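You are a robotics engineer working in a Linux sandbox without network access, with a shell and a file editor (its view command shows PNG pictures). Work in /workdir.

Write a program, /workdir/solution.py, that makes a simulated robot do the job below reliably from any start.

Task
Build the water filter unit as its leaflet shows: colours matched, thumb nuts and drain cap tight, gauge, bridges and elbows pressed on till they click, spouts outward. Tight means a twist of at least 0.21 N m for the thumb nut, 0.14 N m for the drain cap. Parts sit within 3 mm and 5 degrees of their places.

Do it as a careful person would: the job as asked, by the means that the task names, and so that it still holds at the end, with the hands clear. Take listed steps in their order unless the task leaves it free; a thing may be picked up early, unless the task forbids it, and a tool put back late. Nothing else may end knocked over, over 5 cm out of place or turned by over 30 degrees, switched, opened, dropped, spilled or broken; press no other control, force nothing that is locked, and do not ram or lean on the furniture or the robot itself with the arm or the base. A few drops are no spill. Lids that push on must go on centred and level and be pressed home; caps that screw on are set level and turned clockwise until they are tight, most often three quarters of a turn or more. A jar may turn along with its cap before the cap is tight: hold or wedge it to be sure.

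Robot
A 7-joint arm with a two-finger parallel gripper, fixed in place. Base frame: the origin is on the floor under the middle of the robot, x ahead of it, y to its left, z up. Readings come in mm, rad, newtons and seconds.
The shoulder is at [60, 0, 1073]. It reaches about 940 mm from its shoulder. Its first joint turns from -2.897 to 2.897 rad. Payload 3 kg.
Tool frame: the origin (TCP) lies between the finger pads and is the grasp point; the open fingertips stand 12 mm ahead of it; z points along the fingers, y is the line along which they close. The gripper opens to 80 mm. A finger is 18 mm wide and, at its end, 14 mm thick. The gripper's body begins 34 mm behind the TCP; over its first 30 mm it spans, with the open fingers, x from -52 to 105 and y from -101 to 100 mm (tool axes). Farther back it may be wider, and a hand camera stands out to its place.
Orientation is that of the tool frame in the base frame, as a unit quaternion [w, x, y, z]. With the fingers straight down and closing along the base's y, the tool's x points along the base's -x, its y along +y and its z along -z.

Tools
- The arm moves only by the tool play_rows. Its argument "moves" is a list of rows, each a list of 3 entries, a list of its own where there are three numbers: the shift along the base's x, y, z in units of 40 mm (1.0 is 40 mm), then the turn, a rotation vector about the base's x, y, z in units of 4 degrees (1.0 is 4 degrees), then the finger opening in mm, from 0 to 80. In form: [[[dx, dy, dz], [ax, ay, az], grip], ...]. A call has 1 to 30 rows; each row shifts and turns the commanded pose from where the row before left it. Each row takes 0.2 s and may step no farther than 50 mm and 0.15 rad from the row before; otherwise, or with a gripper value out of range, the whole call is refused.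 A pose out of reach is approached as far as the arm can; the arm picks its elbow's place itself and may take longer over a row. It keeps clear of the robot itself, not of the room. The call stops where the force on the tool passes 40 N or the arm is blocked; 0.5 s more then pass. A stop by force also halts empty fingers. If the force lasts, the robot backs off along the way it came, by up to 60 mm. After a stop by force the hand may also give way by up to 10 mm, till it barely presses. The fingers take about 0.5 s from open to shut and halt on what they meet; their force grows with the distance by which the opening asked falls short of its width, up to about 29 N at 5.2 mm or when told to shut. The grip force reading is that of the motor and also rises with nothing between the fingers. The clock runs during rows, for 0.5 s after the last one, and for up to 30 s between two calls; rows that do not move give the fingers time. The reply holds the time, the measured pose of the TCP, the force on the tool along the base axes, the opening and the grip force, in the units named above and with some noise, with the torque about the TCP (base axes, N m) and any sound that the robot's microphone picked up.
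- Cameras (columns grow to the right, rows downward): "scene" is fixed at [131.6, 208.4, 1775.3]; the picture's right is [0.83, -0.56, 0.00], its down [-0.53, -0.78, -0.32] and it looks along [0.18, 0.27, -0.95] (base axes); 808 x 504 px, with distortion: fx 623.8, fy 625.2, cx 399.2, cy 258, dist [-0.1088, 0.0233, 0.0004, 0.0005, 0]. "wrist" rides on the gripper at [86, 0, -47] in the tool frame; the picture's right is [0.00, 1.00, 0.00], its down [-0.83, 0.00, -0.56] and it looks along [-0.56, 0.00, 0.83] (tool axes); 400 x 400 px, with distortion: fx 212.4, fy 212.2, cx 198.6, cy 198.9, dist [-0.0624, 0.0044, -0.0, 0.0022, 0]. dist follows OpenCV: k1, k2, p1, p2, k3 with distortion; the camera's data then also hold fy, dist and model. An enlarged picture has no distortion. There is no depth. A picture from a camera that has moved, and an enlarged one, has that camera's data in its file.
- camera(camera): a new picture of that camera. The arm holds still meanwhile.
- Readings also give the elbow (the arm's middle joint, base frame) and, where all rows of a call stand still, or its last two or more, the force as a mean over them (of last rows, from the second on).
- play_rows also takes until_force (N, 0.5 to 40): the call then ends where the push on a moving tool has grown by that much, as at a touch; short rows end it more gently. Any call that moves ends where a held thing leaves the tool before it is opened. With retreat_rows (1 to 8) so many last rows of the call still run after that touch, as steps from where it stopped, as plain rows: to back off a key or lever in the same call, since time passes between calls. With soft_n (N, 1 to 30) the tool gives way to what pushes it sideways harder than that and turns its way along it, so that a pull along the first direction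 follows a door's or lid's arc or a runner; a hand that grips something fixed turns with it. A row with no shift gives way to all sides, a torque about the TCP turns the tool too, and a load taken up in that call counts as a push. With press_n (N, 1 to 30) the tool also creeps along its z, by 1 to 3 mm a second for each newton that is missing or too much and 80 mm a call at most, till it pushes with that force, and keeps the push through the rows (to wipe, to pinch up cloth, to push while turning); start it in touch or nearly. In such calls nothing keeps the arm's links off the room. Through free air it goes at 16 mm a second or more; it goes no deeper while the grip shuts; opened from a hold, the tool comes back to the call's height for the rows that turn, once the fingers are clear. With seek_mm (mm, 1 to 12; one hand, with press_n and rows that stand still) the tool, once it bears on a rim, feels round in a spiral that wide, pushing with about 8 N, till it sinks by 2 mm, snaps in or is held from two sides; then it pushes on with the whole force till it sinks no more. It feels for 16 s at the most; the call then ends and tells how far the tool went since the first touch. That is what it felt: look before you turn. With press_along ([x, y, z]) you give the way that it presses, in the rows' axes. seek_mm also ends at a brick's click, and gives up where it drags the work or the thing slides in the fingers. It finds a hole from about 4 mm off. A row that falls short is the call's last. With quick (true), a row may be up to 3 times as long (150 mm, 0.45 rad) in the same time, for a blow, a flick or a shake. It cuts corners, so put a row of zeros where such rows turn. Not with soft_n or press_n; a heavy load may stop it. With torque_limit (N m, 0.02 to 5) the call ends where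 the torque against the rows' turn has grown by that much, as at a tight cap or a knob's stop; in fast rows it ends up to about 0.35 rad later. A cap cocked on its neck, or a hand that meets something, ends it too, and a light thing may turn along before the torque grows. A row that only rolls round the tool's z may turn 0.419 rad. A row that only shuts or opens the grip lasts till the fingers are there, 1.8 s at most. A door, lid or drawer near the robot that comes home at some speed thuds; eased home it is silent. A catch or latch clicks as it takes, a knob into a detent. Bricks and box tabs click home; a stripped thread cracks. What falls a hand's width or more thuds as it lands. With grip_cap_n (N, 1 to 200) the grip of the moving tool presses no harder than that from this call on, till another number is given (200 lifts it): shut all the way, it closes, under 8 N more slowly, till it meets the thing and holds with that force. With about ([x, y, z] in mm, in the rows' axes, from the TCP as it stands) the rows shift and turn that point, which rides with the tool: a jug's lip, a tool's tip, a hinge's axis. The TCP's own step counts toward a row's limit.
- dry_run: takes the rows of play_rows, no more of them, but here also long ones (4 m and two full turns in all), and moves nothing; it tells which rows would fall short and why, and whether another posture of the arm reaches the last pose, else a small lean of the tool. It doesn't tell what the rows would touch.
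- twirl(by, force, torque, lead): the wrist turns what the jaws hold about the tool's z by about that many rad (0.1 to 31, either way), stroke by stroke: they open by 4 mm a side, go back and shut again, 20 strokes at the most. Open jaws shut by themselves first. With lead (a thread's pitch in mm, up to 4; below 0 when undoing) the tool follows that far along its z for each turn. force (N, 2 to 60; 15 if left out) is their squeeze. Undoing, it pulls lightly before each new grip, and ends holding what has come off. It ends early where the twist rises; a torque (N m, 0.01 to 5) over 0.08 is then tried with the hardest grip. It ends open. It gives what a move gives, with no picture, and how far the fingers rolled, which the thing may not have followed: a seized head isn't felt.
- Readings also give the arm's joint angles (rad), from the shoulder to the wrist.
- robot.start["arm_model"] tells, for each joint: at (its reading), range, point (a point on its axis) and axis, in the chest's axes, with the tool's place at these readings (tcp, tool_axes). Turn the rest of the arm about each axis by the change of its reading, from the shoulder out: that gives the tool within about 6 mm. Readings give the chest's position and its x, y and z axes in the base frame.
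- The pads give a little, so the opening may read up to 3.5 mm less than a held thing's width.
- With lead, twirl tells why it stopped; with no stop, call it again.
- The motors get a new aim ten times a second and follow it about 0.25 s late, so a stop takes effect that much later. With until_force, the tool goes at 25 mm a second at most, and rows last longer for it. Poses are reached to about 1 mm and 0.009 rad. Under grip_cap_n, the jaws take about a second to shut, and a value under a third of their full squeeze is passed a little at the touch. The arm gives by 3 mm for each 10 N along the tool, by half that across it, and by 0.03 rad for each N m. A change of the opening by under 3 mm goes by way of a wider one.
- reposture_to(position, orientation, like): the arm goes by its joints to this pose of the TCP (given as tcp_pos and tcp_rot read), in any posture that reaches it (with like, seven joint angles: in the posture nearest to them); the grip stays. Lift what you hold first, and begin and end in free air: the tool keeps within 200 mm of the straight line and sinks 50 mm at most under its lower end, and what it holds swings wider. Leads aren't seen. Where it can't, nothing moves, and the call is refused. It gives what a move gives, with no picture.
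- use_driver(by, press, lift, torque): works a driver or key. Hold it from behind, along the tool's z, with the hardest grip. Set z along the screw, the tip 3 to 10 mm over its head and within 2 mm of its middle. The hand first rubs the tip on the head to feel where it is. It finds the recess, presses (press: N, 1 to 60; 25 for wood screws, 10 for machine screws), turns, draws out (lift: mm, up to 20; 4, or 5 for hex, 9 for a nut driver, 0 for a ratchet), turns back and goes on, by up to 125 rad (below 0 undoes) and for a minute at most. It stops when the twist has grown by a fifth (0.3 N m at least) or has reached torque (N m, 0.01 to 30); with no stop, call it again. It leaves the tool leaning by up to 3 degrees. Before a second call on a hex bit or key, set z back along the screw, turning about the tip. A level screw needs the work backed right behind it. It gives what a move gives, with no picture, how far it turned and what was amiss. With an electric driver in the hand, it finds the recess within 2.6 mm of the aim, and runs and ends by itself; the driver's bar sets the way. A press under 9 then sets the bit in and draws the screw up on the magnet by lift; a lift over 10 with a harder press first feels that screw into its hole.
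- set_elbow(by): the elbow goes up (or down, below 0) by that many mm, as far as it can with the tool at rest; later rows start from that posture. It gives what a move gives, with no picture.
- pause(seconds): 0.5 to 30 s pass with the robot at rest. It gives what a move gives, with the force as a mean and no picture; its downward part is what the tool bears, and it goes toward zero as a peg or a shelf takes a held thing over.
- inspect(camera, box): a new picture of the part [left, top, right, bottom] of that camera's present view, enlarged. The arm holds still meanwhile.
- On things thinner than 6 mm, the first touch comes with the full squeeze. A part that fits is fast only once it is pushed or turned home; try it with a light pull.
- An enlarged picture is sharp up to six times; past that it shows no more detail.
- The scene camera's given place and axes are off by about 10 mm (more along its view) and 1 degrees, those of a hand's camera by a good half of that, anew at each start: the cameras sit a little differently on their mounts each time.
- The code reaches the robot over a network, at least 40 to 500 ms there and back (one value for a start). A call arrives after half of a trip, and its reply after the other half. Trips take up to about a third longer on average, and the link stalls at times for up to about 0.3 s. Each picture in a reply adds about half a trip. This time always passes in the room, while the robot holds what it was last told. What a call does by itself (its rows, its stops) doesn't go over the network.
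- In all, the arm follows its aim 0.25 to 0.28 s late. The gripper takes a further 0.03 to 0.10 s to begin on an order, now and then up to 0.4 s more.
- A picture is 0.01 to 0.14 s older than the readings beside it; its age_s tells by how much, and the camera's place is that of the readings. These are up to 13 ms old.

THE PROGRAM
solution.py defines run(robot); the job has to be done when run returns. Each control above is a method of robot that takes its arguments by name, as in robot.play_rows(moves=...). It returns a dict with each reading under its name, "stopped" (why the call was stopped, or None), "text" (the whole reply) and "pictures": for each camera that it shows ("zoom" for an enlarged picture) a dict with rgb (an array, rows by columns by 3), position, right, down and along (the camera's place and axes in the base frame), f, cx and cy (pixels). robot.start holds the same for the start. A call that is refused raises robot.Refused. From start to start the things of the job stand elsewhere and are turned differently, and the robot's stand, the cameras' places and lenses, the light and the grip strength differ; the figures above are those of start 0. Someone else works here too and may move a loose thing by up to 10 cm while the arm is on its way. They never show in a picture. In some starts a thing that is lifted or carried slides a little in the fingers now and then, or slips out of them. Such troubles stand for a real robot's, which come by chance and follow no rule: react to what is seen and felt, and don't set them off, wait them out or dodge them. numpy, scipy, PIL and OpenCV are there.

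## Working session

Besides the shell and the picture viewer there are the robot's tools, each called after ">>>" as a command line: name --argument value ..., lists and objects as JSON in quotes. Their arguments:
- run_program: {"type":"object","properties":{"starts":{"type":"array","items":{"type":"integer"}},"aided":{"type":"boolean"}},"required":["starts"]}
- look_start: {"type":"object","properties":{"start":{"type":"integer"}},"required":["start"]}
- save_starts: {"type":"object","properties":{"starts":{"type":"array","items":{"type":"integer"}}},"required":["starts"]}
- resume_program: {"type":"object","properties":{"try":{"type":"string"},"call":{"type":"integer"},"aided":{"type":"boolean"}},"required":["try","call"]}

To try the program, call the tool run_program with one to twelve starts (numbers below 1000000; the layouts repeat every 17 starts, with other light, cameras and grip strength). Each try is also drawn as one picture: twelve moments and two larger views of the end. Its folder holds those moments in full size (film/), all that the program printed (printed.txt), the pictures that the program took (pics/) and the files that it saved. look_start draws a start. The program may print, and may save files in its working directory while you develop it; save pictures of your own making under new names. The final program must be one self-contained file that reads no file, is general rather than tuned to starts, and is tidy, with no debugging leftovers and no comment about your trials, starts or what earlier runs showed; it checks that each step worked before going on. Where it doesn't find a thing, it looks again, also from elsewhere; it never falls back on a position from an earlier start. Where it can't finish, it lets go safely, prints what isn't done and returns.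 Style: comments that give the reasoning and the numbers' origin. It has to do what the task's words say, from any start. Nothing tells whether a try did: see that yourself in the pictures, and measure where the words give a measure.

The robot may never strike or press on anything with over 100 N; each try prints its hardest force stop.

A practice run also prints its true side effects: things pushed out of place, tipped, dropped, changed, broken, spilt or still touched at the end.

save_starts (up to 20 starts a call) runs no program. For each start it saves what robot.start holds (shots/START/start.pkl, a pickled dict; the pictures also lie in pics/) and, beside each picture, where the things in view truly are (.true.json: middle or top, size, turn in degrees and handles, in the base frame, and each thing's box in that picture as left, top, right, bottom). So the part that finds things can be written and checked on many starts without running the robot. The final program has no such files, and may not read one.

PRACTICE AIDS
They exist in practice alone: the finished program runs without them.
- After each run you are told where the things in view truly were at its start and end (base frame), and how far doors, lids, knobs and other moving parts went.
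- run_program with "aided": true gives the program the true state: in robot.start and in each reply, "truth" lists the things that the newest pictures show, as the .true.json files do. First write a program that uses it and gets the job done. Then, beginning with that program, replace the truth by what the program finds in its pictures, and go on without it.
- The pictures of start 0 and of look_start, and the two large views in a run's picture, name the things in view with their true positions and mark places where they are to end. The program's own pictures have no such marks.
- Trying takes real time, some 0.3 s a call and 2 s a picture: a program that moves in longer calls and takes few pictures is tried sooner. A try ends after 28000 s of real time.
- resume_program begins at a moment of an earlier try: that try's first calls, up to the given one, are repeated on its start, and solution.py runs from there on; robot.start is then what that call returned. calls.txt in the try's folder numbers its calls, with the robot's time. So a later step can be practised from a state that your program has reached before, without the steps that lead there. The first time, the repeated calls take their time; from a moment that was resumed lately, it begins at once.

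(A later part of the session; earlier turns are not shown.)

```bash
cd /workdir; cat src/62_grips.py
```

```text
# ---------------------------------------------------------------- choosing grips

RELEASE = 9.0  # how much wider than a part the fingers open to let it go, or to take it in a tight place
AWKWARD = 1.3  # from this cost on, a part is better moved to an open place first
# A cartridge's foot that pushes a part: its radius, how far behind the part it comes down, and how high it skims.
RAKE_RADIUS, RUN_UP, SKIM = 22.0, 7.0, 3.0


@dataclass(eq=False)
class Grip:
    """The tool's pose in a part's frame, the width between the pads and how insecure that is."""
    pose: Pose
    width: float
    cost: float


@dataclass
class Reach:
    """A pose of the tool, the arm's posture there and how awkward that is."""
    tool: Pose = None
    q: np.ndarray = None
    opening: float = 0
    cost: float = 0
    sweep: float = 0  # how far along its y the tool stands off the part, which one finger then sweeps in


@dataclass
class Stroke:
    """A push on a thing with the foot of a cartridge, which goes the way from where the arm starts."""
    thing: Thing = None
    moved: Pose = None
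    way: np.ndarray = None
    grip: Grip = None
    start: Reach = None
    balls: np.ndarray = None  # the room that the arm, the cartridge and the thing pass through
    cost: float = np.inf


@dataclass
class Move:
    """A way to take a thing to its seat or, with no step, to a free place on the bench, maybe after a stroke."""
    thing: Thing
    grip: Grip = None
    pick: Reach = None
    place: Reach = None
    cost: float = np.inf
    step: Step = None
    stroke: Stroke = None

    def __bool__(self):
        return bool(self.cost < np.inf)

    @property
    def goal(self):
        return self.place.tool @ self.grip.pose.inv()


def cheapest(options):
    return min(options, key=lambda option: option.cost)


def first(moves):
    return next(filter(None, moves), Move(None))


@lru_cache
def spins(period):
    """The turns about its axis after which a part looks the same."""
    return [Pose.flat(0, 0, 0, yaw) for yaw in np.arange(0, 2 * np.pi - 1e-6, period or 5 * DEG)]


def alike(thing, period):
    """The poses that differ from the thing's by a turn about its upright axis."""
    return [thing.pose @ spin for spin in spins(period)] if thing.stands else [thing.pose]


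def sole(lean):
    """How high the TCP is when the fingers' lowest corner is a good mm over the ground."""
    return FINGERTIP * np.cos(lean) + 9 * np.sin(abs(lean)) + 1.3


def touch(kind, grip, x=0):
    """The length of the line on which the pads bear; they span 18 mm in x and reach from -8 to 12 in z."""
    line = grip.inv()(grid(x, 0, np.arange(*kind.waist, 0.5)))
    return np.sum((np.abs(line[:, 0]) < 9) & (np.abs(line[:, 2] - 2) < 10)) / 2


@lru_cache
def standing_grips(kind, upright):
    """The ways to hold a standing part, the best first.

    The flat pads keep a part as it stood, so the hand may lean, which lengthens its reach.
    """
    options = []
    for lean, height, (yaw, x, width), side, short in itertools.product(
            np.array([0] if upright else [0, -10, 10, -20, 20, -30, 30, -40, -50]) * DEG, kind.grips,
            [(0, 0, kind.width), *kind.spans], (0, np.pi) if kind.period > np.pi else (0,),
            (0,) if kind.period or upright else (0, 6)):
        pose = Pose((x - short * np.sign(lean), 0, max(height, sole(lean))), hand_axes(yaw + side, lean))
        # An elbow's spout should be on the camera's side, where its yaw shows.
        hidden = kind in ELBOWS.values() and not yaw + side
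        if touch(kind, pose, x) >= 4 and (lean or not short):
            options.append(Grip(pose, width, 0.6 * lean ** 2 + 0.15 * (height > kind.grips[0]) + 0.05 * short
                                + 0.4 * bool(yaw or x or hidden) + 0.2 * ramp(touch(kind, pose, x), 6, 4)))
    return sorted(options, key=lambda grip: grip.cost)


@lru_cache(32)
def fallen_grips(kind, pose):
    """The ways to hold a part as it lies, closing along one of its axes, the best first."""
    corners, axis, options = pose(kind.corners), pose.R[:, 2], []
    if kind.period:
        lines = pose.R.T
    elif Thing(kind, pose).period:
        lines = [unit(np.cross(axis, UP)), axis]
    else:
        lines = [turn(yaw * UP)[0] for yaw in np.arange(0, 180, 30) * DEG]
    for line, side, lean, lower, short in itertools.product(
            [line for line in lines if abs(line[2]) < 0.8], (-np.pi / 2, np.pi / 2),
            np.array([-50, -45, -40, -30, -15, 0, 10, 20, 25, 30]) * DEG, (0,) if kind.period else (0, 6), (0, 5)):
        R, p = hand_axes(heading(line) + side, lean), pose([0, 0, kind.grips[0] - lower])
        across = (corners - p) @ R[:, 1]
        p += R[:, 1] * (across.min() + across.max()) / 2 - short * R[:, 2]
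        p[2] = max(p[2], corners[:, 2].min() + sole(lean))
        grip = pose.inv() @ Pose(p, R)
        # The palm begins 34 mm behind the TCP.
        if np.ptp(across) < 55 and touch(kind, grip) >= 4 and grip.inv()(kind.corners)[:, 2].min() > -31:
            cost = 0.2 * lean ** 2 + 0.02 * short + abs(line[2]) + 0.3 * ramp(touch(kind, grip), 12, 4)
            options.append(Grip(grip, np.ptp(across), cost))
    return sorted(options, key=lambda grip: grip.cost)


@lru_cache
def lowest_hand(lean):
    """The tool's lowest pose at that lean over the level 0."""
    R = hand_axes(0, lean)
    return Pose(UP * max(sole(lean), 8 - np.min(HAND_BALLS[:, :3] @ R[2] - HAND_BALLS[:, 3])), R)


@lru_cache(32)
def turnings(kind, pose, stand):
    """The ways to stand a fallen part up, or else to lay it on its side, by leaning the hand, the best first.

    Each has a cost, a grip and the pose in which the part is let go: over the origin, with its top toward x.
    The bench lets the lean change by 80 degrees or so; a part drops and tips the rest of the way by itself.
    """
    foot, options = kind.corners[kind.corners[:, 2] < 1, 1].max(), []
    totter = 0.7 * np.arctan(2 * foot / kind.corners[:, 2].max()) if stand else 0.2
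    rests = kind.rests[:1] if stand else [rest for rest in kind.rests if 0 < rest.tilt < 3]
    for grip, lean in itertools.product(fallen_grips(kind, pose), np.arange(-65, 51, 5) * DEG):
        turned = lowest_hand(lean) @ grip.pose.inv()
        miss = min(np.arccos(np.clip(turned.R[2] @ rest.R[2], -1, 1)) if kind.period else abs(turned.tilt - rest.tilt)
                   for rest in rests) / totter
        if miss < (1 if stand else 3):
            thing = Thing(kind, Pose.flat(0, 0, 0, -heading(turned.R[:, 2])) @ turned)
            drop = max(thing.bottom, 0)
            if drop < 20:
                cost = grip.cost + 0.8 * miss ** 2 + 0.05 * drop
                options.append((cost, grip, thing.pose.shifted(-np.append(thing.middle[:2], thing.bottom - drop))))
    return sorted(options, key=lambda option: option[0])


class Planner:
    """Decides which part is moved next, and finds grips with room at both ends of its way."""

    def __init__(self, pilot):
        self.pilot, self.bench = pilot, pilot.bench
        self.checked, self.known = set(), {}
        self.reserved = []  # pairs of a thing that is being freed and balls for the room that this needs

    def balls(self, reach):
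        return self.pilot.balls(reach.q[None], reach.opening)

    def reach(self, poses, grip, opening, columns, span=0, sweep=0):
        """The least awkward way to hold a part so in one of these poses, with span more to either side."""
        hold = grip.pose @ Pose((0, sweep, 0))
        tools = [pose @ hold for pose in poses]
        q, cost = self.pilot.rate(tools, opening, columns)
        cost = np.max([np.roll(cost, by) for by in range(-span, span + 1)], 0)
        i = cost.argmin()
        return Reach(tools[i], q[i], opening, cost[i], sweep)

    def recalled(self, work, columns, *question):
        """What work gives, worked out only once for as long as the situation stays the same."""
        key = (hash(columns.tobytes()), self.bench.furniture, len(self.pilot.spurned), *question)
            self.known[key] = work()

    def pick(self, thing, grip, columns, limit=np.inf):
        """Wide open fingers are safest; in tight places they open less, or come down off centre."""
        best, ways = Reach(cost=np.inf), [(0, grip.width + 2 * RELEASE, 0), (0.15, grip.width + RELEASE, 0)]
        # Only squat parts slide without tipping.
        sweep = {HEAD: 8, GAUGE: 16, NUT: 20, CAP: 20, RING: 20}.get(thing.kind)
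        if sweep and thing.stands:
            ways += [(0.6, grip.width + RELEASE + 2 * sweep, side * sweep) for side in (-1, 1)]
        for cost, opening, sweep in ways:
            if cost < min(best.cost - 0.05, limit):
                reach = self.recalled(lambda: self.reach(alike(thing, thing.kind.period), grip, opening, columns, 0, sweep),
                                      columns, thing.pose, grip, opening, sweep)
                best = cheapest([best, replace(reach, cost=reach.cost + cost)])
        return best

    def move(self, thing, goals, columns, step=None, limit=np.inf):
        """The best way to bring the thing to one of the goals, or with none, just to take it."""
        kind, best, screwed = thing.kind, Move(thing), bool(step and thing.kind.twist)
        for grip in standing_grips(kind, screwed or kind is HEAD) if thing.stands else fallen_grips(kind, thing.pose):
            spare = min(best.cost - 0.1, limit) - grip.cost
            if spare <= 0:
                break
            pick = self.pick(thing, grip, columns, spare)
            if pick.cost < spare:
                # Screwing takes strokes of 60 degrees at least.
                place = self.reach(goals, grip, grip.width + RELEASE, columns, 6 * screwed) if goals else Reach()
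                best = cheapest([best, Move(thing, grip, pick, place, grip.cost + pick.cost + place.cost, step)])
        return best

    def taking(self, thing, without=(), limit=np.inf):
        return self.move(thing, None, self.bench.columns([thing, *without]), limit=limit)

    def fitting(self, thing, step, columns, limit=np.inf):
        seated = Thing(step.kind, self.bench.base.pose @ step.seat)
        return self.move(thing, alike(seated, step.kind.period), columns, step, limit)

    def later(self, thing, steps, without=(), limit=np.inf):
        """The cost of fitting the thing once its turn has come and the unit has grown."""
        bench = self.bench
        if not thing.stands or thing.bottom > bench.level + 4:
            return np.inf
        turn_of = {step.kind: n for n, group in enumerate(steps) for step in group}
        n = turn_of[thing.kind]
        step = next(step for step in steps[n] if step.kind is thing.kind)
        gone = [other for other in bench.loose if turn_of[other.kind] < n]
        seated = [Thing(s.kind, bench.base.pose @ s.seat) for s in sum(steps[:n + 1], []) if s is not step]
        return self.fitting(thing, step, bench.columns([thing, *gone, *without], seated), limit).cost

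    def free_places(self, thing):
        """Places on the bench within easy reach, the roomiest first."""
        bench = self.bench
        places = bench.base.pose(grid(np.arange(-450, 450, 15), np.arange(-300, 300, 15), 0))
        away = np.linalg.norm((places - self.pilot.chain.shoulder)[:, :2], axis=1)
        places = places[(away > 280) & (away < 760) & [bench.inset(place) > 0 for place in places]]
        balls = np.append(places, np.zeros((len(places), 1)), 1)[:, None]
        columns = bench.columns([thing], [Thing(HEAD, bench.base.pose @ Pose((0, ROW_Y, HEAD_SEAT)))])
        # The fingers need room from all things; the hand, thrice as wide, from tall ones and the unit to be.
        tall = columns[:, 6] > bench.level + (60 if thing.kind.grips[0] < 60 else 170)
        room = np.min([gaps(balls, columns, 90), gaps(balls, columns[tall], 270) / 3 + 10,
                       bench.furniture.gaps(balls)], 0)
        while room.max() > 32:
            place = places[room.argmax()]
            room[np.linalg.norm(places - place, axis=1) < 45] = 0
            yield place

    def spares_reserved(self, thing, moved):
        return all(gaps(balls, columns_of(moved.kind, moved.pose)) > 25 for other, balls in self.reserved
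                   if other is not thing and other in self.bench.things())

    def aside(self, thing, steps):
        """A move to a free place from which the thing will be easy to fit."""
        kind, best, taking = thing.kind, Move(thing), self.taking(thing)
        if kind is HEAD or not taking:
            return best
        if not thing.stands:
            return self.righting(thing)
        columns, period = self.bench.columns([thing]), min(kind.period, np.pi)
        options = (Thing(kind, Pose.flat(*place, yaw)) for place in self.free_places(thing)
                   for yaw in np.arange(0, period or 0.1, 30 * DEG) + self.bench.base.pose.yaw)
        options = (moved for moved in options if self.spares_reserved(thing, moved))
        for moved in itertools.islice(options, 48 if period else 12):
            cost = self.later(moved, steps, [thing], AWKWARD - 0.2)
            if cost < AWKWARD - 0.2:
                move = self.move(thing, alike(moved, period), columns, limit=best.cost - cost)
                best = cheapest([best, replace(move, cost=move.cost + cost)])
                if best.cost < taking.cost + 0.6:
                    break
        return best

    def turning(self, thing, stand, spots, columns):
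        """The best way to stand a fallen part up, or to lay it down, at one of the spots."""
        best = Move(thing)
        for cost, grip, turned in turnings(thing.kind, thing.pose, stand):
            if not spots or cost >= best.cost - 1:
                break
            pick = self.pick(thing, grip, columns)
            if cost + pick.cost < best.cost - 0.5:
                place = self.reach([spot @ turned for spot in spots], grip, grip.width + RELEASE, columns)
                best = cheapest([best, Move(thing, grip, pick, place, cost + pick.cost + place.cost)])
        return best

    def righting(self, thing):
        """A move that stands a fallen part on a free place, or lays it where the next one can."""
        kind, columns = thing.kind, self.bench.columns([thing])
        spots = [Pose.flat(*place, yaw) for place in itertools.islice(self.free_places(thing), 10)
                 for yaw in np.arange(0, 360, 20) * DEG]
        move = self.turning(thing, True, spots, columns)
        if move or not spots:
            return move
        lying = Thing(kind, Pose.flat(0, 0, 0, np.pi / 2) @ kind.rests[1])
        lying = lying.pose.shifted(-lying.middle * [1, 1, 0])
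        costs = np.min([cost + self.pilot.rate([spot @ lying @ grip.pose for spot in spots],
                                               grip.width + 2 * RELEASE, columns)[1]
                        for cost, grip, _ in turnings(kind, lying, True)[:16]], 0)
        costs[self.pilot.room(in_frames(grid(0, 0, kind.waist, 35), *stacked([spot @ lying for spot in spots])),
                              columns, 1) < 0] = np.inf
        # It lands a little off, so the yaws next to the chosen one have to be good as well.
        costs = ndimage.maximum_filter1d(costs.reshape(-1, 18), 3, mode="wrap").ravel()
        return self.turning(thing, False, [spot for spot, cost in zip(spots, costs) if cost < costs.min() + 0.5], columns)

    def putting_down(self, thing, grip):
        """Where the part in the hand can be put: on the bench where it came from, or else on a free place."""
        origin = np.append(thing.middle[:2], thing.bottom)
        for place in itertools.chain([origin] * int(origin[2] < self.bench.level + 4), self.free_places(thing)):
            poses = alike(Thing(thing.kind, thing.pose.shifted(place - origin)), min(thing.kind.period, np.pi))
            reach = self.reach(poses, grip, grip.width + RELEASE, self.bench.columns())
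            if reach.cost < AWKWARD and all(np.linalg.norm(reach.tool.p - pose.p) > 25 for pose in self.pilot.spurned):
                return Move(thing, grip, reach, reach, reach.cost)
        raise Setback(f"no place to put the {thing.kind.name} down")

    def unblocking(self, thing, steps):
        """A move that clears away a loose part that keeps the hand from the thing."""
        def remoteness(other):
            return np.linalg.norm(other.pose.p - thing.pose.p) / (1 + other.kind.waist[1] / 60)

        blockers = sorted((other for other in self.bench.loose if other is not thing and other.kind is not HEAD),
                          key=remoteness)[:6]
        freed = self.taking(thing, blockers)
        enough = min(self.taking(thing).cost - 0.5, freed.cost + 0.5)
        if not freed.cost < enough:
            return Move(thing)
        for blocker in blockers[::-1]:
            fewer = [other for other in blockers if other is not blocker]
            move = self.taking(thing, fewer, enough)
            if move.cost < enough:
                blockers, freed = fewer, move
        self.reserved.append((thing, self.balls(freed.pick)))
        return first(self.aside(blocker, steps) for blocker in blockers)

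    def stroke(self, thing, moved, grip, columns):
        """The least awkward way to push the thing to the pose moved, with a cartridge in this grip."""
        pilot, level, along = self.pilot, self.bench.level, unit(moved.p - thing.pose.p)
        waist = thing.pose([0, 0, np.mean(thing.kind.waist)])
        behind = waist - along * (np.max((waist - thing.corners) @ along) + RAKE_RADIUS + RUN_UP)
        way, feet = moved.p - thing.pose.p + RUN_UP * along, []
        # A slanting cartridge reaches further, but the raised side of its foot would pass over a low part.
        for yaw, slant in grid(np.arange(0, 360, 15), [0, -15, 15]) * DEG:
            R = turn(yaw * UP) @ turn([0, -slant, 0])
            height = level + SKIM + RAKE_RADIUS * np.sin(abs(slant))
            if height - RAKE_RADIUS * R[:, 2] @ along < level + thing.kind.waist[1] - 3:
                feet.append(Pose(behind + R[:, 2] * (height - behind[2]) / R[2, 2], R))
        tools, shares = [foot @ grip.pose for foot in feet], np.linspace(0, 1, 5)
        (p, R), (q, cost) = stacked(tools), pilot.rate(tools, grip.width, columns)
        best = Stroke()
        for i in np.argsort(cost)[:6]:
            if cost[i] < best.cost:
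                places, axes = p[i] + np.outer(shares, way), np.tile(R[i], (len(shares), 1, 1))
                postures, reached = pilot.chain.solve(places, axes, q[i], drift=True)
                strains = pilot.hand_strain(places, axes, grip.width, columns) + pilot.arm_strain(postures, columns)
                rake = in_frames(grid(0, 0, [5, 35, 65, 95, 120], RAKE_RADIUS),
                                 *stacked([feet[i].shifted(share * way) for share in shares]))
                total = (grip.cost + 0.2 * bool(feet[i].tilt) + max(cost[i], strains.max())
                         + strain(pilot.room(rake, columns, 15).min(), (3, 15)))
                if reached.all() and total < best.cost:
                    balls = np.concatenate([rake, pilot.balls(postures, grip.width)], 1)
                    best = Stroke(thing, moved, way, grip, Reach(tools[i], q[i]), balls.reshape(1, -1, 4), total)
        return best

    def strokes(self, thing, length, columns):
        """The strokes of that length that would bring the thing to where it is easy to take, the best first."""
        grips = [grip for grip in standing_grips(CARTRIDGES["black"], False) if grip.cost < 0.33 and not grip.pose.p[0]]
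        radius, options = np.linalg.norm(thing.kind.corners[:, :2], axis=1).max(), []
        for yaw in np.arange(0, 360, 15) * DEG:
            shift = turn(yaw * UP) @ [length, 0, 0]
            moved = Thing(thing.kind, thing.pose.shifted(shift))
            track = np.insert(thing.middle + np.outer(np.linspace(0.2, 1, 5), shift), 3, radius, 1)[None]
            if self.bench.inset(moved.pose.p) < -12 or self.pilot.room(track, columns, 9) < 8:
                continue
            stroke = cheapest(self.stroke(thing, moved.pose, grip, columns) for grip in grips)
            freed = stroke.cost < 2 * AWKWARD and self.move(moved, None, columns, limit=AWKWARD - 0.2)
            if freed:
                options.append(replace(stroke, cost=stroke.cost + freed.cost,
                                       balls=np.hstack([stroke.balls, track, self.balls(freed.pick)])))
        return sorted(options, key=lambda option: option.cost)

    def raking(self, thing, steps):
        """A move toward pushing a part from behind a post with a cartridge, over which the wrist clears the post."""
        bench, fixed = self.bench, self.bench.columns(self.bench.loose)
        rakes = [other for other in bench.loose if other.kind in CARTRIDGES.values() and other.stands]
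        if not rakes or thing in rakes or thing.kind is HEAD or not thing.stands:
            return Move(thing)
        # A round foot sheds a round part sideways, by an angle that grows fivefold over 100 mm.
        for stroke in itertools.chain.from_iterable(
                self.recalled(lambda: self.strokes(thing, length, fixed), fixed, thing.pose, length)
                for length in (75, 105, 45)):
            in_way = [other for other in bench.loose
                      if other is not thing and gaps(stroke.balls, columns_of(other.kind, other.pose)) < 10]
            self.reserved.append((thing, stroke.balls))
            if in_way:
                move = first(remedy(other, steps) for remedy in (self.aside, self.unblocking) for other in in_way)
            else:
                move = cheapest(Move(rake, stroke.grip, pick, pick, pick.cost, None, stroke) for rake in rakes
                                for pick in [self.pick(rake, stroke.grip, bench.columns([rake]))])
            if move:
                return move
        return Move(thing)

    def making_room(self, things, steps):
        """A move that gets one of these things out of a place where it is, or will be, hard to take."""
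        costs = {thing: self.later(thing, steps) for thing in things}
        hard = {thing: self.taking(thing).cost for thing in things if costs[thing] > AWKWARD}
        return first(itertools.chain(
            (self.aside(thing, steps) for thing in hard if hard[thing] < min(AWKWARD, costs[thing] - 0.5)),
            (self.unblocking(thing, steps) for thing in hard if hard[thing] >= AWKWARD),
            (self.raking(thing, steps) for thing in hard if hard[thing] > AWKWARD + 0.3),
            (self.aside(thing, steps) for thing in hard if AWKWARD <= hard[thing] < costs[thing] - 0.5)))

    def next_move(self, steps):
        """steps holds what remains of the leaflet, in groups."""
        bench = self.bench
        # What the growing unit would shut in is first set down in the open.
        move = self.making_room([thing for thing in bench.loose if thing not in self.checked], steps)
        if move:
            self.checked.clear()
            return move
        self.checked, self.reserved = {thing for thing in bench.loose if thing.stands}, []
        due = {step.kind: step for step in steps[0][::-1]}
        things = [thing for thing in bench.loose if thing.kind in due]
        moves = [self.fitting(thing, due[thing.kind], bench.columns([thing])) for thing in things if thing.stands]
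        return cheapest(moves + [Move(None)]) or first(self.unblocking(thing, steps) for thing in things)
```

```bash
cd /workdir; cat src/70_scout.py src/80_job.py
```

```text
# ---------------------------------------------------------------- getting to know the bench

class Scout:
    """Finds the base, the parts and whatever else is in the way."""

    def __init__(self, eyes, pilot):
        self.eyes, self.pilot, self.arm, self.bench = eyes, pilot, pilot.arm, pilot.bench
        self.unsure = []    # guesses at where things that were moved or dropped may be
        self.missed = []    # things that were once taken for gone
        self.sought = []    # the kinds that were still missing after the last search all over the bench
        self.before = None  # a Search in the pictures of the bench as it was at first
        self.yaws = itertools.cycle((-50, 50, 0, -90, 90))

    def look_down_on(self, point, height, yaws=(0,), leans=(-15, -25, -5, 5)):
        """Brings the hand to that height over the bench, or 60 mm more, its camera looking at the point.

        Yaws count in degrees from the arm's own direction; the first that can be reached is taken.
        """
        return self.pilot.visit([
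            self.eyes.pose_for(point, hand_axes(self.pilot.bearing(point) + yaw * DEG, lean * DEG), z)
            for z, yaw, lean in itertools.product(self.bench.level + height + np.array([0, 60]), yaws, leans)])

    def from_three_sides(self, point, height, leans, picture):
        views = [picture() for yaws in ((0, 180), (-80, -50, -110), (80, 50, 110))
                 if self.look_down_on(point, height, yaws, leans)]
        return views or [picture()]

    def search(self, views, thing):
        return Search(views, self.bench.things([thing]), thing.bottom, thing.kind.paints)

    def locate_base(self):
        """The scene camera shows roughly where the base is, unless the arm is in its way."""
        views = [View(picture) for picture in self.eyes.robot.start["pictures"].values()]
        for view in views:
            view.balance()
        self.arm.fingers(80)
        self.arm.rise(max(self.bench.level + 350 - self.arm.pose.p[2], 0))
        ahead = self.pilot.bearing(self.arm.pose.p)
        for swing in (0, -60, 60, -100, 100):
            if swing:
                yaw = ahead + swing * DEG
                spot = Pose.flat(*self.pilot.chain.shoulder[:2], self.bench.level + 400, yaw)([380, 0, 0])
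                self.pilot.visit([Pose(spot, hand_axes(yaw))])
                views = [self.eyes.scene(), self.eyes.wide()]
            pose = find_base(views, self.bench.level)
            if pose and self.look_down_on(pose.p, 350):
                view = self.eyes.wide()
                view.balance()
                self.eyes.gain = view.gain
                pose = find_base([view], self.bench.level)
                if pose:
                    self.bench.base.pose = pose
                    return
        raise Setback("the base was not found")

    def calibrate(self):
        """Views from all round, and steep and slanted ones, part the camera's errors from the base's."""
        base, views = self.bench.base.pose, []
        for yaws, leans, height in (((0,), (-34, -25, -15), 315), ((-75, -60), (-10, -20, -30), 315),
                                    ((0,), (10, 0), 315), ((50,), (-25, -15, -5), 420),
                                    ((100, 80), (0, -12, -25), 315), ((175, 160), (-20, -30, -40), 315)):
            if self.look_down_on(base(LABEL_SPOTS.mean(0)), height, yaws, leans):
                views += [self.eyes.zoom(base(spot), 45) for spot in LABEL_SPOTS]
        self.bench.base.pose = self.eyes.calibrate(views, base)

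    def check_base(self):
        """Measures the base's place anew from its labels, wherever it has got to."""
        bench = self.bench
        for yaws in ((0, -40, 40), (60, -60, 0), (-60, 0)):
            self.look_down_on(bench.base.pose(LABEL_SPOTS.mean(0)), 350, yaws, (-30, -22, -15))
            rough = find_base([self.eyes.wide()], bench.level) or bench.base.pose
            views = [self.eyes.zoom(rough(spot), 35) for spot in LABEL_SPOTS]
            # The lettering would catch a fit that starts more than 4 mm off.
            starts = [bench.base.pose, find_base(views + [self.eyes.wide()], bench.level) or rough]
            for base in starts:
                x, share = fit(views, BASE.solids, ("red", "blue"), lambda x: base @ Pose.flat(*x[:2], 0, x[2]),
                               np.zeros(3), [5, 5, 0.04], (3, 1.5, 1), bench.hiders([bench.base]))
                if share > 0.8:
                    return bench.move_base(base @ Pose.flat(*x[:2], 0, x[2]))
        raise Setback("the base isn't where it was")

    def tour(self, yaw):
        """Stops at places from which the camera sees the bench all round the base."""
        for aim in ((-290, 130), (-300, -80), (0, -100), (230, -80), (230, 150), (130, 330), (0, 150), (-200, 330)):
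            if self.look_down_on(self.bench.base.pose([*aim, 0]), 370, (yaw, yaw / 2, 0), (-22, -15, -5, 5)):
                yield self.arm.pose

    def survey(self):
        """Finds the parts as they are laid out, and the furniture; gives the pictures."""
        bench, groups = self.bench, []
        for pose in self.tour(0):
            groups.append([self.eyes.wide()])
            # Two steps at right angles let edges of any direction show their parallax.
            for side in (-1, 1):
                self.arm.follow([pose.shifted(pose.R @ [50, side * 35, 0] * [1, 1, 0])])
                groups[-1].append(self.eyes.wide())
        views = sum(groups, [])
        for kind in filter(self.missing, KINDS):
            found = Search(views, bench.things(), bench.level).find(kind, kind.rests[:1], self.near_base)
            bench.loose += [thing for score, thing in found[:self.missing(kind)] if score > SURE]
        # The bench goes on behind the base, where the leaflet stands.
        places = [thing.pose.p for thing in bench.things()] + list(bench.base.pose(grid([-160, 160], 200, 0)))
        bench.area = cv2.convexHull(np.float32(places)[:, :2].copy())
        self.before = Search([group[0] for group in groups], bench.things(), bench.level)
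        points = np.vstack([stereo_points(group, bench.level, self.before.free[group[0]]) for group in groups])
        bench.furniture = furniture_relief(points, bench.base.pose, bench.columns())
        return views

    def near_base(self, place):
        return np.linalg.norm(place - self.bench.base.pose.p) < 560

    def in_open(self, place):
        """The leaflet pictures the parts, and these pictures seem to lie under it."""
        return self.near_base(place) and self.bench.furniture.gaps(np.array([[[*place + 40 * UP, 0]]]))[0] > 0

    def on_unit(self, place):
        return np.all(np.abs(self.bench.base.pose.inv()(place)[:2]) < [170, 70])

    def missing(self, kind):
        return kind.count - sum(thing.kind is kind for thing in self.bench.things())

    def unseen(self, views, things, least):
        """Those of the things whose place is in sight, but shows too little of their paint."""
        scores = [self.search(views, thing).score(thing) for thing in things]
        return [thing for thing, score in zip(things, scores) if score is not None and score < least]

    def take_stock(self, views, guesses=()):
        """Forgets the parts that are gone from their places, and finds missing ones however they lie."""
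        bench = self.bench
        for thing in self.unseen(views, bench.loose, 0.3):
            bench.loose.remove(thing)
        for kind in filter(self.missing, KINDS):
            found = [(self.search(views, thing).score(thing) or 0, thing) for thing in guesses if thing.kind is kind]
            for height in (0, PLATE_TOP, SHOULDER, HEAD_TOP):
                search = Search(views, bench.things(), bench.level + height, kind.paints)
                found += search.find(kind, kind.rests, self.on_unit if height > PLATE_TOP else self.in_open)
            tried = []
            # What showed there from the first is most likely a look-alike.
            for score, thing in sorted(found, key=lambda pair: self.old(pair[1]) - pair[0]):
                fresh = all(np.linalg.norm((thing.middle - other)[:2]) > 30 for other in tried)
                if self.missing(kind) and score > 0.35 and fresh and len(tried) < kind.count + 2:
                    tried.append(thing.middle)
                    self.examine(thing)

    def old(self, thing):
        return max(self.before.score(thing) or 0, 0)

    def examine(self, rough):
        """Looks closely from three sides at what may be a part, and if it is one, notes how it lies."""
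        bench = self.bench
        # Seen steeply, a part's sides mirror the bench and lose their colour.
        views = self.from_three_sides(rough.middle, 220, (0, -8, -16, -25), lambda: self.eyes.zoom(rough.corners, 25))
        search, under = self.search(views, rough), np.array([[[*rough.middle[:2], 0, 15]]])
        levels = [bench.level] + [column[6] for column in bench.columns() if gaps(under, column[None]) < 0]
        thing, merit = search.posed(rough, np.array(levels))
        # A part that is half covered fits badly, but it gives itself away by being new there.
        if merit > 0.9 or merit > 0.62 and (search.score(thing) or 0) - self.old(thing) > 0.4:
            if thing.pose.tilt < 8 * DEG:
                thing.pose = Pose.about(thing.middle, swing(thing.pose.R[:, 2], UP)) @ thing.pose
            bench.loose.append(thing)
            # The fingers may brush what it lies against.
            bench.furniture = bench.furniture.without(thing.middle, 40)

    def look_again(self, all_over=False):
        """Looks where something may have changed and, if parts have gone missing, all over the bench."""
        while self.unsure:
            place = np.append(self.unsure[-1].middle[:2], self.bench.level)
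            here = [thing for thing in self.unsure if np.linalg.norm((thing.middle - place)[:2]) < 90]
            self.unsure = [thing for thing in self.unsure if thing not in here]
            self.take_stock(self.from_three_sides(place, 280, (-15, -25, -5, 5), self.eyes.wide), here)
        for _ in range(2):
            if all_over or any(self.missing(kind) for kind in KINDS if kind not in self.sought):
                self.take_stock([self.eyes.wide() for _ in self.tour(next(self.yaws))])
                all_over = False
        self.sought = list(filter(self.missing, KINDS))

    def lose(self, thing):
        self.bench.loose.remove(thing)
        self.unsure.append(thing)

    def close_look(self, thing):
        """The part as an enlarged picture shows it, and the share of its outline that fits."""
        search = self.search([self.eyes.zoom(thing.corners, 12)], thing)
        found, share = search.closest(thing)
        if share < 0.7:
            other = search.closest(search.climbed(thing))
            found, share = other if other[1] > share + 0.1 else (found, share)
        return found, share

    def review(self, held=()):
        """Checks that the loose parts round the hand are still where they were; held ones hide them."""
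        view = self.eyes.wide()
        view.hiders += held
        # Glare can make a part seem gone from one side, so none is taken for gone twice at a place.
        near = [thing for thing in self.bench.loose if np.linalg.norm((thing.middle - view.tool.p)[:2]) < 200
                and all(np.linalg.norm(thing.middle - other.middle) > 8 for other in self.missed)]
        for thing in self.unseen([view], near, 0.25):
            found, share = self.close_look(thing)
            if share < 0.55 or np.linalg.norm(found.middle - thing.middle) > 8:
                self.missed.append(thing)
                self.lose(thing)
                raise Setback(f"the {thing.kind.name} has been moved")

    def pinpoint(self, thing):
        """Measures a loose part's place from close by; a plan holds only if it is about as expected."""
        found, share = self.close_look(thing)
        if share < 0.5:
            self.lose(thing)
            raise Setback(f"the {thing.kind.name} isn't where it was")
        turned = wrap(rotvec(found.pose.R @ thing.pose.R.T)[2], thing.period or 2 * np.pi)
        shift = np.linalg.norm(found.middle - thing.middle)
        thing.pose = Pose.about(found.middle, (turned - rotvec(found.pose.R @ thing.pose.R.T)[2]) * UP) @ found.pose
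        if shift > 10 or abs(turned) > 12 * DEG:
            raise Setback(f"the {thing.kind.name} stands otherwise than it seemed")

    def socket_colours(self, views):
        """The cartridges' colours from IN to OUT; black is the socket that shows none of the others."""
        around = np.arange(24) * np.pi / 12
        rim = np.column_stack([25 * np.cos(around), 25 * np.sin(around), np.full(24, SOCKET_TOP)])
        votes = {}
        for x, colour in itertools.product(SOCKET_XS, CARTRIDGES):
            points = self.bench.base.pose(rim + [x, ROW_Y, 0])
            votes[x, colour] = colour in HUES and sum(
                likeness(view.sample(uv[None]), colour).mean()
                for view in views for uv in [view.project(points)] if view.inside(uv).all())
        colours = max(itertools.permutations(CARTRIDGES),
                      key=lambda order: sum(votes[pair] for pair in zip(SOCKET_XS, order)))
        for socket, colour in zip(SOCKETS, colours):
            socket.colour = colour
        return colours
# ---------------------------------------------------------------- the job

# How much may go by without a part being fitted: a move counts 1, a setback 4, a dead end 14.
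PATIENCE = 45


class Job:
    def __init__(self, robot):
        self.arm = Arm(robot)
        self.bench = Bench(self.arm.chain.shoulder)
        self.pilot = Pilot(self.arm, self.bench)
        self.scout, self.planner = Scout(Eyes(robot, self.arm), self.pilot), Planner(self.pilot)
        self.hand = Hand(self.scout)
        self.fitter = Fitter(self.hand)
        self.steps, self.patience = None, PATIENCE

    def prepare(self):
        self.scout.locate_base()
        self.scout.calibrate()
        self.steps = leaflet(self.scout.socket_colours(self.scout.survey()))
        self.scout.look_again()

    def advance(self):
        self.patience -= 1
        move = self.planner.next_move(self.steps)
        if not move:
            self.patience -= 9
            self.scout.look_again(all_over=True)
            raise Setback("no way to go on")
        self.carry_out(move)
        if self.scout.unsure:
            self.scout.look_again()

    def carry_out(self, move):
        hand, reach = self.hand, move.pick
        try:
            if not hand.held:
                hand.take(move)
            if move.stroke:
                reach = move.stroke.start
                hand.rake(move.stroke)
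            reach = move.place
            if not move.step:
                return hand.set_down(move)
            self.fitter.fit(move)
        except Setback:
            self.pilot.spurned.append(reach.tool)
            self.scout.unsure.append(move.thing)
            raise
        self.patience = PATIENCE
        self.steps[0].remove(move.step)
        group_done = not self.steps[0]
        self.steps = [group for group in self.steps if group]
        # Tightening may turn the base.
        if group_done or move.step.kind.twist:
            self.scout.check_base()

    def recover(self):
        """Empties the hand and looks at what has become of things."""
        hand = self.hand
        self.planner.checked.clear()
        hand.back_off()
        if hand.held:
            move = self.planner.putting_down(hand.origin, Grip(hand.held.pose.inv(), hand.width, 0))
            self.carry_out(move)
            self.scout.unsure.append(Thing(move.thing.kind, move.goal))
        if self.steps is not None:
            self.scout.check_base()
            self.scout.look_again()

    def work(self):
        shaken = False
        while self.steps != [] and self.patience > 0:
            try:
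                if shaken:
                    self.recover()
                shaken = False
                self.advance() if self.steps else self.prepare()
            except Setback as setback:
                print("Setback:", setback)
                self.patience, shaken = self.patience - 4, True

    def leave(self):
        """Lets go of what is still held, lifts the hand clear and tells what isn't done."""
        self.hand.back_off()
        if self.hand.held:
            self.hand.touch_down()
        self.arm.rise(max(self.bench.level + 300 - self.arm.pose.p[2], 0))
        left = ["all of it"] if self.steps is None else [step.kind.name for group in self.steps for step in group]
        left += self.fitter.flaws
        print("Not done: " + ", ".join(left) if left else "Done: the filter unit is built.")


def run(robot):
    job = Job(robot)
    job.work()
    job.leave()
```

```bash
cd /workdir; cat src/72_hands.py
```

```text
# ---------------------------------------------------------------- handling the parts

class Hand:
    """Takes a part, keeps track of how it sits in the fingers, and sets it down."""

    def __init__(self, scout):
        self.scout, self.pilot = scout, scout.pilot
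        self.arm, self.eyes, self.bench = scout.arm, scout.eyes, scout.bench
        self.held = None    # a Thing, placed in the tool's frame
        self.origin = None  # the same part where it was taken from
        self.width = 0

    @property
    def load(self):
        """Balls round what is held."""
        corners = self.held.corners if self.held else np.zeros((0, 3))
        return np.append(corners, np.full((len(corners), 1), 2), 1)

    @property
    def carried(self):
        return Thing(self.held.kind, self.arm.pose @ self.held.pose)

    def holds(self):
        """Whether the fingers are shut on something; a ring's 7.8 mm may read as 4.3."""
        return self.arm.grip == 0 and self.arm.width > 3

    def check_holds(self):
        if not self.holds():
            raise Setback(f"the {self.held.kind.name} slipped out")

    def come_over(self, tool, q, height):
        """Comes to a pose that much higher than the tool's, or to one over all loose parts."""
        lowest = np.min(self.load[:, :3] @ tool.R[2], initial=-FINGERTIP)
        self.pilot.travel(tool, q, max(height, self.bench.level + OVERHEAD - tool.p[2] - lowest), self.load)

    def lower(self, goal, *settling):
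        """Goes down to the goal, feeling for anything in the way."""
        over = Pose((*goal.p[:2], self.arm.pose.p[2]), goal.R)
        if not (self.arm.follow([over, goal.raised(2)], 15, until_force=3.5) and self.arm.settle(goal, *settling)):
            raise Setback("something was in the way")

    def grasp(self, move):
        arm, thing, pick = self.arm, move.thing, move.pick
        # Of the poses in which the part looks the same, this is the one that the grip refers to.
        hold = move.grip.pose @ Pose((0, pick.sweep, 0))
        thing.pose = pick.tool @ hold.inv()
        # The fingers spread only where the plan has room for that.
        arm.fingers(min(arm.grip, pick.opening))
        self.come_over(pick.tool, pick.q, 50)
        arm.fingers(pick.opening)
        self.scout.review()
        # The last look is taken with the fingertips just over the part.
        self.lower(pick.tool.raised(max(thing.top - pick.tool.p[2] + 20, 5)), 1.5)
        self.scout.pinpoint(thing)
        self.lower(thing.pose @ hold, 0.8)
        arm.fingers(0)
        # The pads give by up to 3.5 mm; a fallen part may shift as they shut.
        if not (move.grip.width - 4.5 if thing.stands else 3) < arm.width < move.grip.width + 2:
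            arm.fingers(pick.opening)
            raise Setback(f"the fingers missed the {thing.kind.name}")
        self.width = arm.width

    def take(self, move):
        arm, thing = self.arm, move.thing
        self.grasp(move)
        arm.rest()
        # Shutting has centred the part between the pads, and squared it with them.
        grip = thing.pose @ move.grip.pose
        side = arm.pose.R[:, 1] * [1, 1, 0]
        twist = rotvec(arm.pose.R @ grip.R.T)[2]
        squared = Pose(grip.p + side * (side @ (arm.pose.p - grip.p)), turn(twist * UP) @ grip.R)
        self.origin = Thing(thing.kind, squared @ move.grip.pose.inv())
        self.bench.loose.remove(thing)
        self.held = Thing(thing.kind, arm.pose.inv() @ self.origin.pose)
        # A slow start lets the part settle in the pads. The heaviest weighs 2.2 N.
        if not (arm.rise(10, 5, until_force=9) and self.holds()):
            raise Setback(f"the {thing.kind.name} didn't come up")

    def check_hold(self):
        """Follows a part that has slid in the pads: mostly downward, hardly across or round their axis."""
        self.check_holds()
        kind, held = self.held.kind, self.held.pose
        view = self.eyes.zoom(self.carried.corners, 12)
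        down = unit(-view.tool.R[2] * [1, 0, 1])
        # A slide along the line of sight doesn't show.
        if abs(unit(self.held.middle - self.eyes.mount.p) @ down) > 0.85:
            return

        def slid(x):
            across = np.cross([0, 1, 0], down)
            return Pose(x[0] * across + x[1] * down, turn([0, x[2], 0])) @ held @ Pose.flat(0, 0, 0, x[3])

        # An elbow can turn in the pads, which shows if its spout is on the camera's side.
        prior = [0.5, 3, 0.02, 0.05 * (kind in ELBOWS.values() and held.R[0, 0] > 0.5)]
        x, share = max((fit([view], kind.solids, kind.paints, lambda x: view.tool @ slid(x), [0, start, 0, 0], prior,
                            (3, 1.5, 1, 0.8), self.bench.hiders()) for start in (0, 4, 8, 12, -4)),
                       key=lambda found: found[1] - 0.012 * abs(found[0][1]))
        # The picture tells a slide to about 2 mm and 3 or 4 degrees; the grasp itself is known better than that.
        moved = share > 0.5 and (abs(x[1]) > 2.6 or abs(x[2]) > 3.5 * DEG)
        self.held.pose = slid(x * [moved, moved, moved, share > 0.6 and abs(x[3]) > 4.5 * DEG])

    def open(self):
        self.arm.fingers(self.width + RELEASE + 1.5)

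    def let_go(self):
        """Opens and rises clear of the part; gives it as it was let go."""
        thing, self.held = self.carried, None
        self.open()
        self.arm.rise(max(thing.top - self.arm.pose.p[2] + 22, 5), 8)
        return thing

    def touch_down(self):
        """Lowers the held part, feeling for the bench or whatever else is under it, and lets go."""
        self.arm.rise(min(self.bench.level + 14 - self.carried.bottom, 0), 5, until_force=2)
        if not self.arm.state["stopped"]:
            hand = in_frames(HAND_BALLS, *stacked([self.arm.pose]))[0]
            room = np.min(hand[:, 2] - hand[:, 3]) - self.bench.level
            self.arm.rise(-min(22, room - 6), 1, until_force=2)
        return self.let_go()

    def set_down(self, move):
        """Puts the held part on the bench."""
        self.come_over(move.place.tool, move.place.q, 30)
        self.scout.review(self.carried.hiders)
        self.check_hold()
        # An unseen slide may have let the part down by 12 mm.
        tool = move.goal @ self.held.pose.inv() if move.thing.stands else move.place.tool
        self.lower(tool.raised(14), 1.5)
        thing = self.touch_down().settled(np.array([self.bench.level]))
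        (self.bench.loose if move.thing.stands else self.scout.unsure).append(thing)

    def back_off(self):
        """Draws back from whatever went wrong. What is stuck is left there, what is gone will be looked for."""
        arm, unsure = self.arm, self.scout.unsure
        # Under 10 N, even a weak grip doesn't slide off.
        free = arm.rise(35, 4, until_force=9)
        if self.held and not self.holds():
            # A drop is noticed late, so the part may lie anywhere along its way.
            way = (arm.pose.p - self.origin.middle) * [1, 1, 0]
            unsure += [Thing(self.held.kind, self.origin.pose.shifted(share * way)) for share in (0, 1, 0.5)]
            self.held = None
        elif self.held and not free:
            unsure.append(self.let_go())

    def rake(self, stroke):
        """Pushes a part along the bench with the foot of the held cartridge."""
        arm, foot = self.arm, stroke.start.tool @ stroke.grip.pose.inv()
        self.come_over(stroke.start.tool, stroke.start.q, 50)
        self.scout.review(self.carried.hiders)
        self.check_hold()
        self.lower(foot.raised(12) @ self.held.pose.inv(), 1.5)
        # The cartridge may have slid in the pads, so the bench is felt for.
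        arm.rise(-13 - SKIM, 1, until_force=2)
        arm.rise(SKIM + 0.5, 2)
        if not arm.follow([arm.pose.shifted(stroke.way)], 5, until_force=5):
            self.scout.lose(stroke.thing)
            raise Setback(f"the {stroke.thing.kind.name} wouldn't slide")
        stroke.thing.pose = stroke.moved
        self.scout.lose(stroke.thing)
        arm.follow([arm.pose.shifted(-RUN_UP * unit(stroke.way))], 5)


class Fitter:
    """Puts the held part on its seat and makes it fast."""

    def __init__(self, hand):
        self.hand, self.scout, self.pilot = hand, hand.scout, hand.pilot
        self.arm, self.eyes, self.bench = hand.arm, hand.eyes, hand.bench
        self.flaws = []  # what is on its seat, but not as it should be

    def aim(self, step, seat):
        """The seat as a close look at what carries it shows it."""
        bench = self.bench
        host = next(thing for thing in bench.things() if thing.kind is step.host)
        mouth = seat.p + (bench.level + step.mouth - seat.p[2]) * UP
        view = self.eyes.zoom(mouth, 50)

        def shift(x):
            return Pose.about(mouth, x[2] * UP).shifted([x[0], x[1], 0])

        x, share = fit([view], host.kind.solids, host.kind.paints, lambda x: shift(x) @ host.pose, np.zeros(3),
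                       [1.5, 1.5, 0.003], (3, 1.5, 0.8, 0.6), bench.hiders([host]) + self.hand.carried.hiders)
        if share < 0.33 or np.linalg.norm(x[:2]) > 4:
            raise Setback(f"the {step.kind.name}'s seat isn't where it was")
        return shift(x) @ seat if share > 0.55 else seat

    def fit(self, move):
        hand, step, seat, q = self.hand, move.step, move.goal, move.place.q
        kind, depth = step.kind, step.mouth - step.seat.p[2]
        if kind.twist:
            start, stroke = self.pilot.widest_roll(move.place.tool, q, move.place.opening, max(move.place.cost, 0.5))
            seat, q = seat @ Pose.flat(0, 0, 0, -start), q + start * np.eye(7)[6]
        hand.come_over(seat @ hand.held.pose.inv(), q, depth + 30)
        hand.lower(seat.raised(depth + 28) @ hand.held.pose.inv(), 1.5)
        hand.check_hold()
        if kind is not HEAD:
            seat = self.aim(step, seat)
        holes = hand.held.pose(grid({HEAD: POST_XS, BRIDGE: (-16, 16)}.get(kind, 0), 0, 0))
        hand.lower(seat.raised(depth + 3) @ hand.held.pose.inv(), 0.6, holes)
        clicks = self.arm.clicks
        self.enter(kind, seat, depth)
        if kind.twist:
            self.screw(kind, seat, q, stroke)
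        elif step.clicks:
            self.snap(kind, seat, clicks)
        else:
            self.push(kind, seat)
        tool, thing = self.arm.pose, Thing(kind, seat)
        hand.let_go()
        if kind in ELBOWS.values():
            self.align(thing, tool)
        self.bench.fitted.append(thing)
        if not (kind.twist or step.clicks):
            self.verify(thing)

    def short(self, seat):
        return self.hand.carried.pose.p[2] - seat.p[2]

    def stuck(self, seat, height):
        """Whether the part is more than that over its seat, even if it has slid in the pads."""
        if self.short(seat) > height:
            self.hand.check_hold()
        return self.short(seat) > height

    def press(self, force, rows, **how):
        self.arm.stand(rows, press_n=force, press_along=[0, 0, -1], **how)
        self.hand.check_holds()

    def enter(self, kind, seat, depth):
        """Gets the part's hole over its peg, or its foot into its socket."""
        # A light press goes by about 2 mm a row; a hard one would go faster, and land with a knock.
        self.press(4, 5 + int(np.clip(self.short(seat) / 1.7, 0, 25)))
        for _ in range(2):
            if self.short(seat) > depth - 3.5:
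                self.press(6 if kind.twist else 9, 10, seek_mm=4)
        if self.stuck(seat, depth - 3):
            raise Setback(f"the {kind.name} didn't find its seat")

    def push(self, kind, seat):
        for force in (7, 7, 10, 13, 16):
            self.press(force, 7)
            if self.short(seat) < 1.5:
                return
        if self.stuck(seat, 5):
            raise Setback(f"the {kind.name} stuck {self.short(seat):.0f} mm over its seat")

    def resists(self):
        """Whether the part stays put under a light pull."""
        self.press(1, 5)
        return not self.arm.rise(4, 0.5, until_force=5) and self.hand.holds()

    def snap(self, kind, seat, clicks):
        """A firm push follows the click, and grows while there is none."""
        for force in (9, 13, 18, 18):
            self.press(force, 7)
            if self.arm.clicks > clicks:
                return
            # The push also bends the arm sideways, by 0.15 mm a newton, which cants the part.
            self.arm.play([(np.array(self.arm.state["force"]) * [0.2, 0.2, 0], np.zeros(3))])
        # The microphone may have missed it.
        if self.stuck(seat, 2) or not self.resists():
            raise Setback(f"the {kind.name} didn't click")

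    def verify(self, thing):
        """Parts that neither click nor get tight are seen to sit on their seats, if need be from another side."""
        for yaw in (None, 0, 70, -70):
            if yaw is None or self.scout.look_down_on(thing.middle, 290, [yaw], (0, -10)):
                x, share = fit([self.eyes.zoom(thing.corners, 12)], thing.kind.solids, thing.kind.paints,
                               thing.pose.shifted, np.zeros(3), [0.7, 0.7, 5], (4, 2, 1, 0.8),
                               self.bench.hiders([thing]))
                if share > 0.42 and x[2] < 3:
                    return
        self.bench.fitted.remove(thing)
        self.scout.unsure.append(thing)
        raise Setback(f"the {thing.kind.name} doesn't sit on its seat")

    def align(self, thing, tool):
        """An elbow whose spout is seen to be askew is taken again, turned, which pops it loose, and pressed anew."""
        arm, hand, seat = self.arm, self.hand, thing.pose
        for _ in range(3):
            x, share = fit([self.eyes.zoom(thing.corners, 12)], thing.kind.solids, thing.kind.paints,
                           lambda x: seat @ Pose.flat(*x), np.zeros(4), [1, 1, 1, 0.3], (5, 3, 1.5, 0.8),
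                           self.bench.hiders())
            # Of the 5 degrees allowed, 1.5 are left for the picture's error.
            if share < 0.6 or abs(x[3]) < 3.5 * DEG:
                return
            hand.lower(tool, 0.8)
            arm.fingers(0)
            hand.held = Thing(thing.kind, arm.pose.inv() @ seat @ Pose.flat(0, 0, 0, x[3]))
            # The pads yield by some degrees before it comes loose, so it is turned too far and back.
            self.roll(seat.p, x[3] + np.sign(x[3]) * 8 * DEG, 2 * DEG)
            self.roll(seat.p, -np.sign(x[3]) * 8 * DEG, 2 * DEG)
            self.snap(thing.kind, seat, arm.clicks)
            hand.let_go()
        self.flaws.append(f"the {thing.kind.name} may point askew")

    def roll(self, axis, angle, pace, **how):
        """Turns the hand clockwise about the upright through axis, by pace rad a row."""
        tool, rows = self.arm.pose, int(abs(angle) / pace) + 1
        return self.arm.follow([Pose.about(axis, -angle * (i + 1) / rows * UP) @ tool for i in range(rows)], **how)

    def screw(self, kind, seat, q, stroke):
        arm, hand, twists = self.arm, self.hand, []
        regrip = Pose(seat.p + (kind.grips[0] + 1) * UP, (seat @ hand.held.pose.inv()).R)

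        def turned():
            # The last joint does most of the roll, so it tells which turn the hand is in.
            rolled = arm.q[6] - q[6]
            return rolled + wrap(rotvec(regrip.R @ arm.pose.R.T)[2] - rolled)

        # A nut takes six turns, the cap three.
        for _ in range(int(20 * np.pi / stroke) + 3):
            free = self.roll(seat.p, stroke - turned(), 0.13, press_n=2, torque_limit=0.1)
            if not free and self.tighten(kind, seat, stroke - turned(), twists):
                return
            hand.open()
            self.roll(seat.p, -turned(), 0.13)
            arm.settle(regrip, 1)
            arm.fingers(0)
            hand.check_holds()
        if not self.resists():
            raise Setback(f"the {kind.name} didn't take its thread")
        self.flaws.append(f"a {kind.name} didn't get tight")

    def tighten(self, kind, seat, room, twists):
        """Turns on in small steps till the twist is well over the one asked for; twists gathers the excess."""
        for _ in range(int(min(room, 60 * DEG) / (2.5 * DEG))):
            self.roll(seat.p, 2.5 * DEG, 1.3 * DEG)
            twists.append(self.arm.state["torque"][2] - kind.twist)
            # Readings scatter by 0.03 N m; from about 0.4 N m on, the base turns along.
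            if twists[-1] > 0.16 or np.sum(np.greater(twists, 0.08)) > 1:
                return True
        # A weak grip skips over the flutes before that.
        return len(twists) >= 24 and np.percentile(twists[-24:], 75) > 0.03
```

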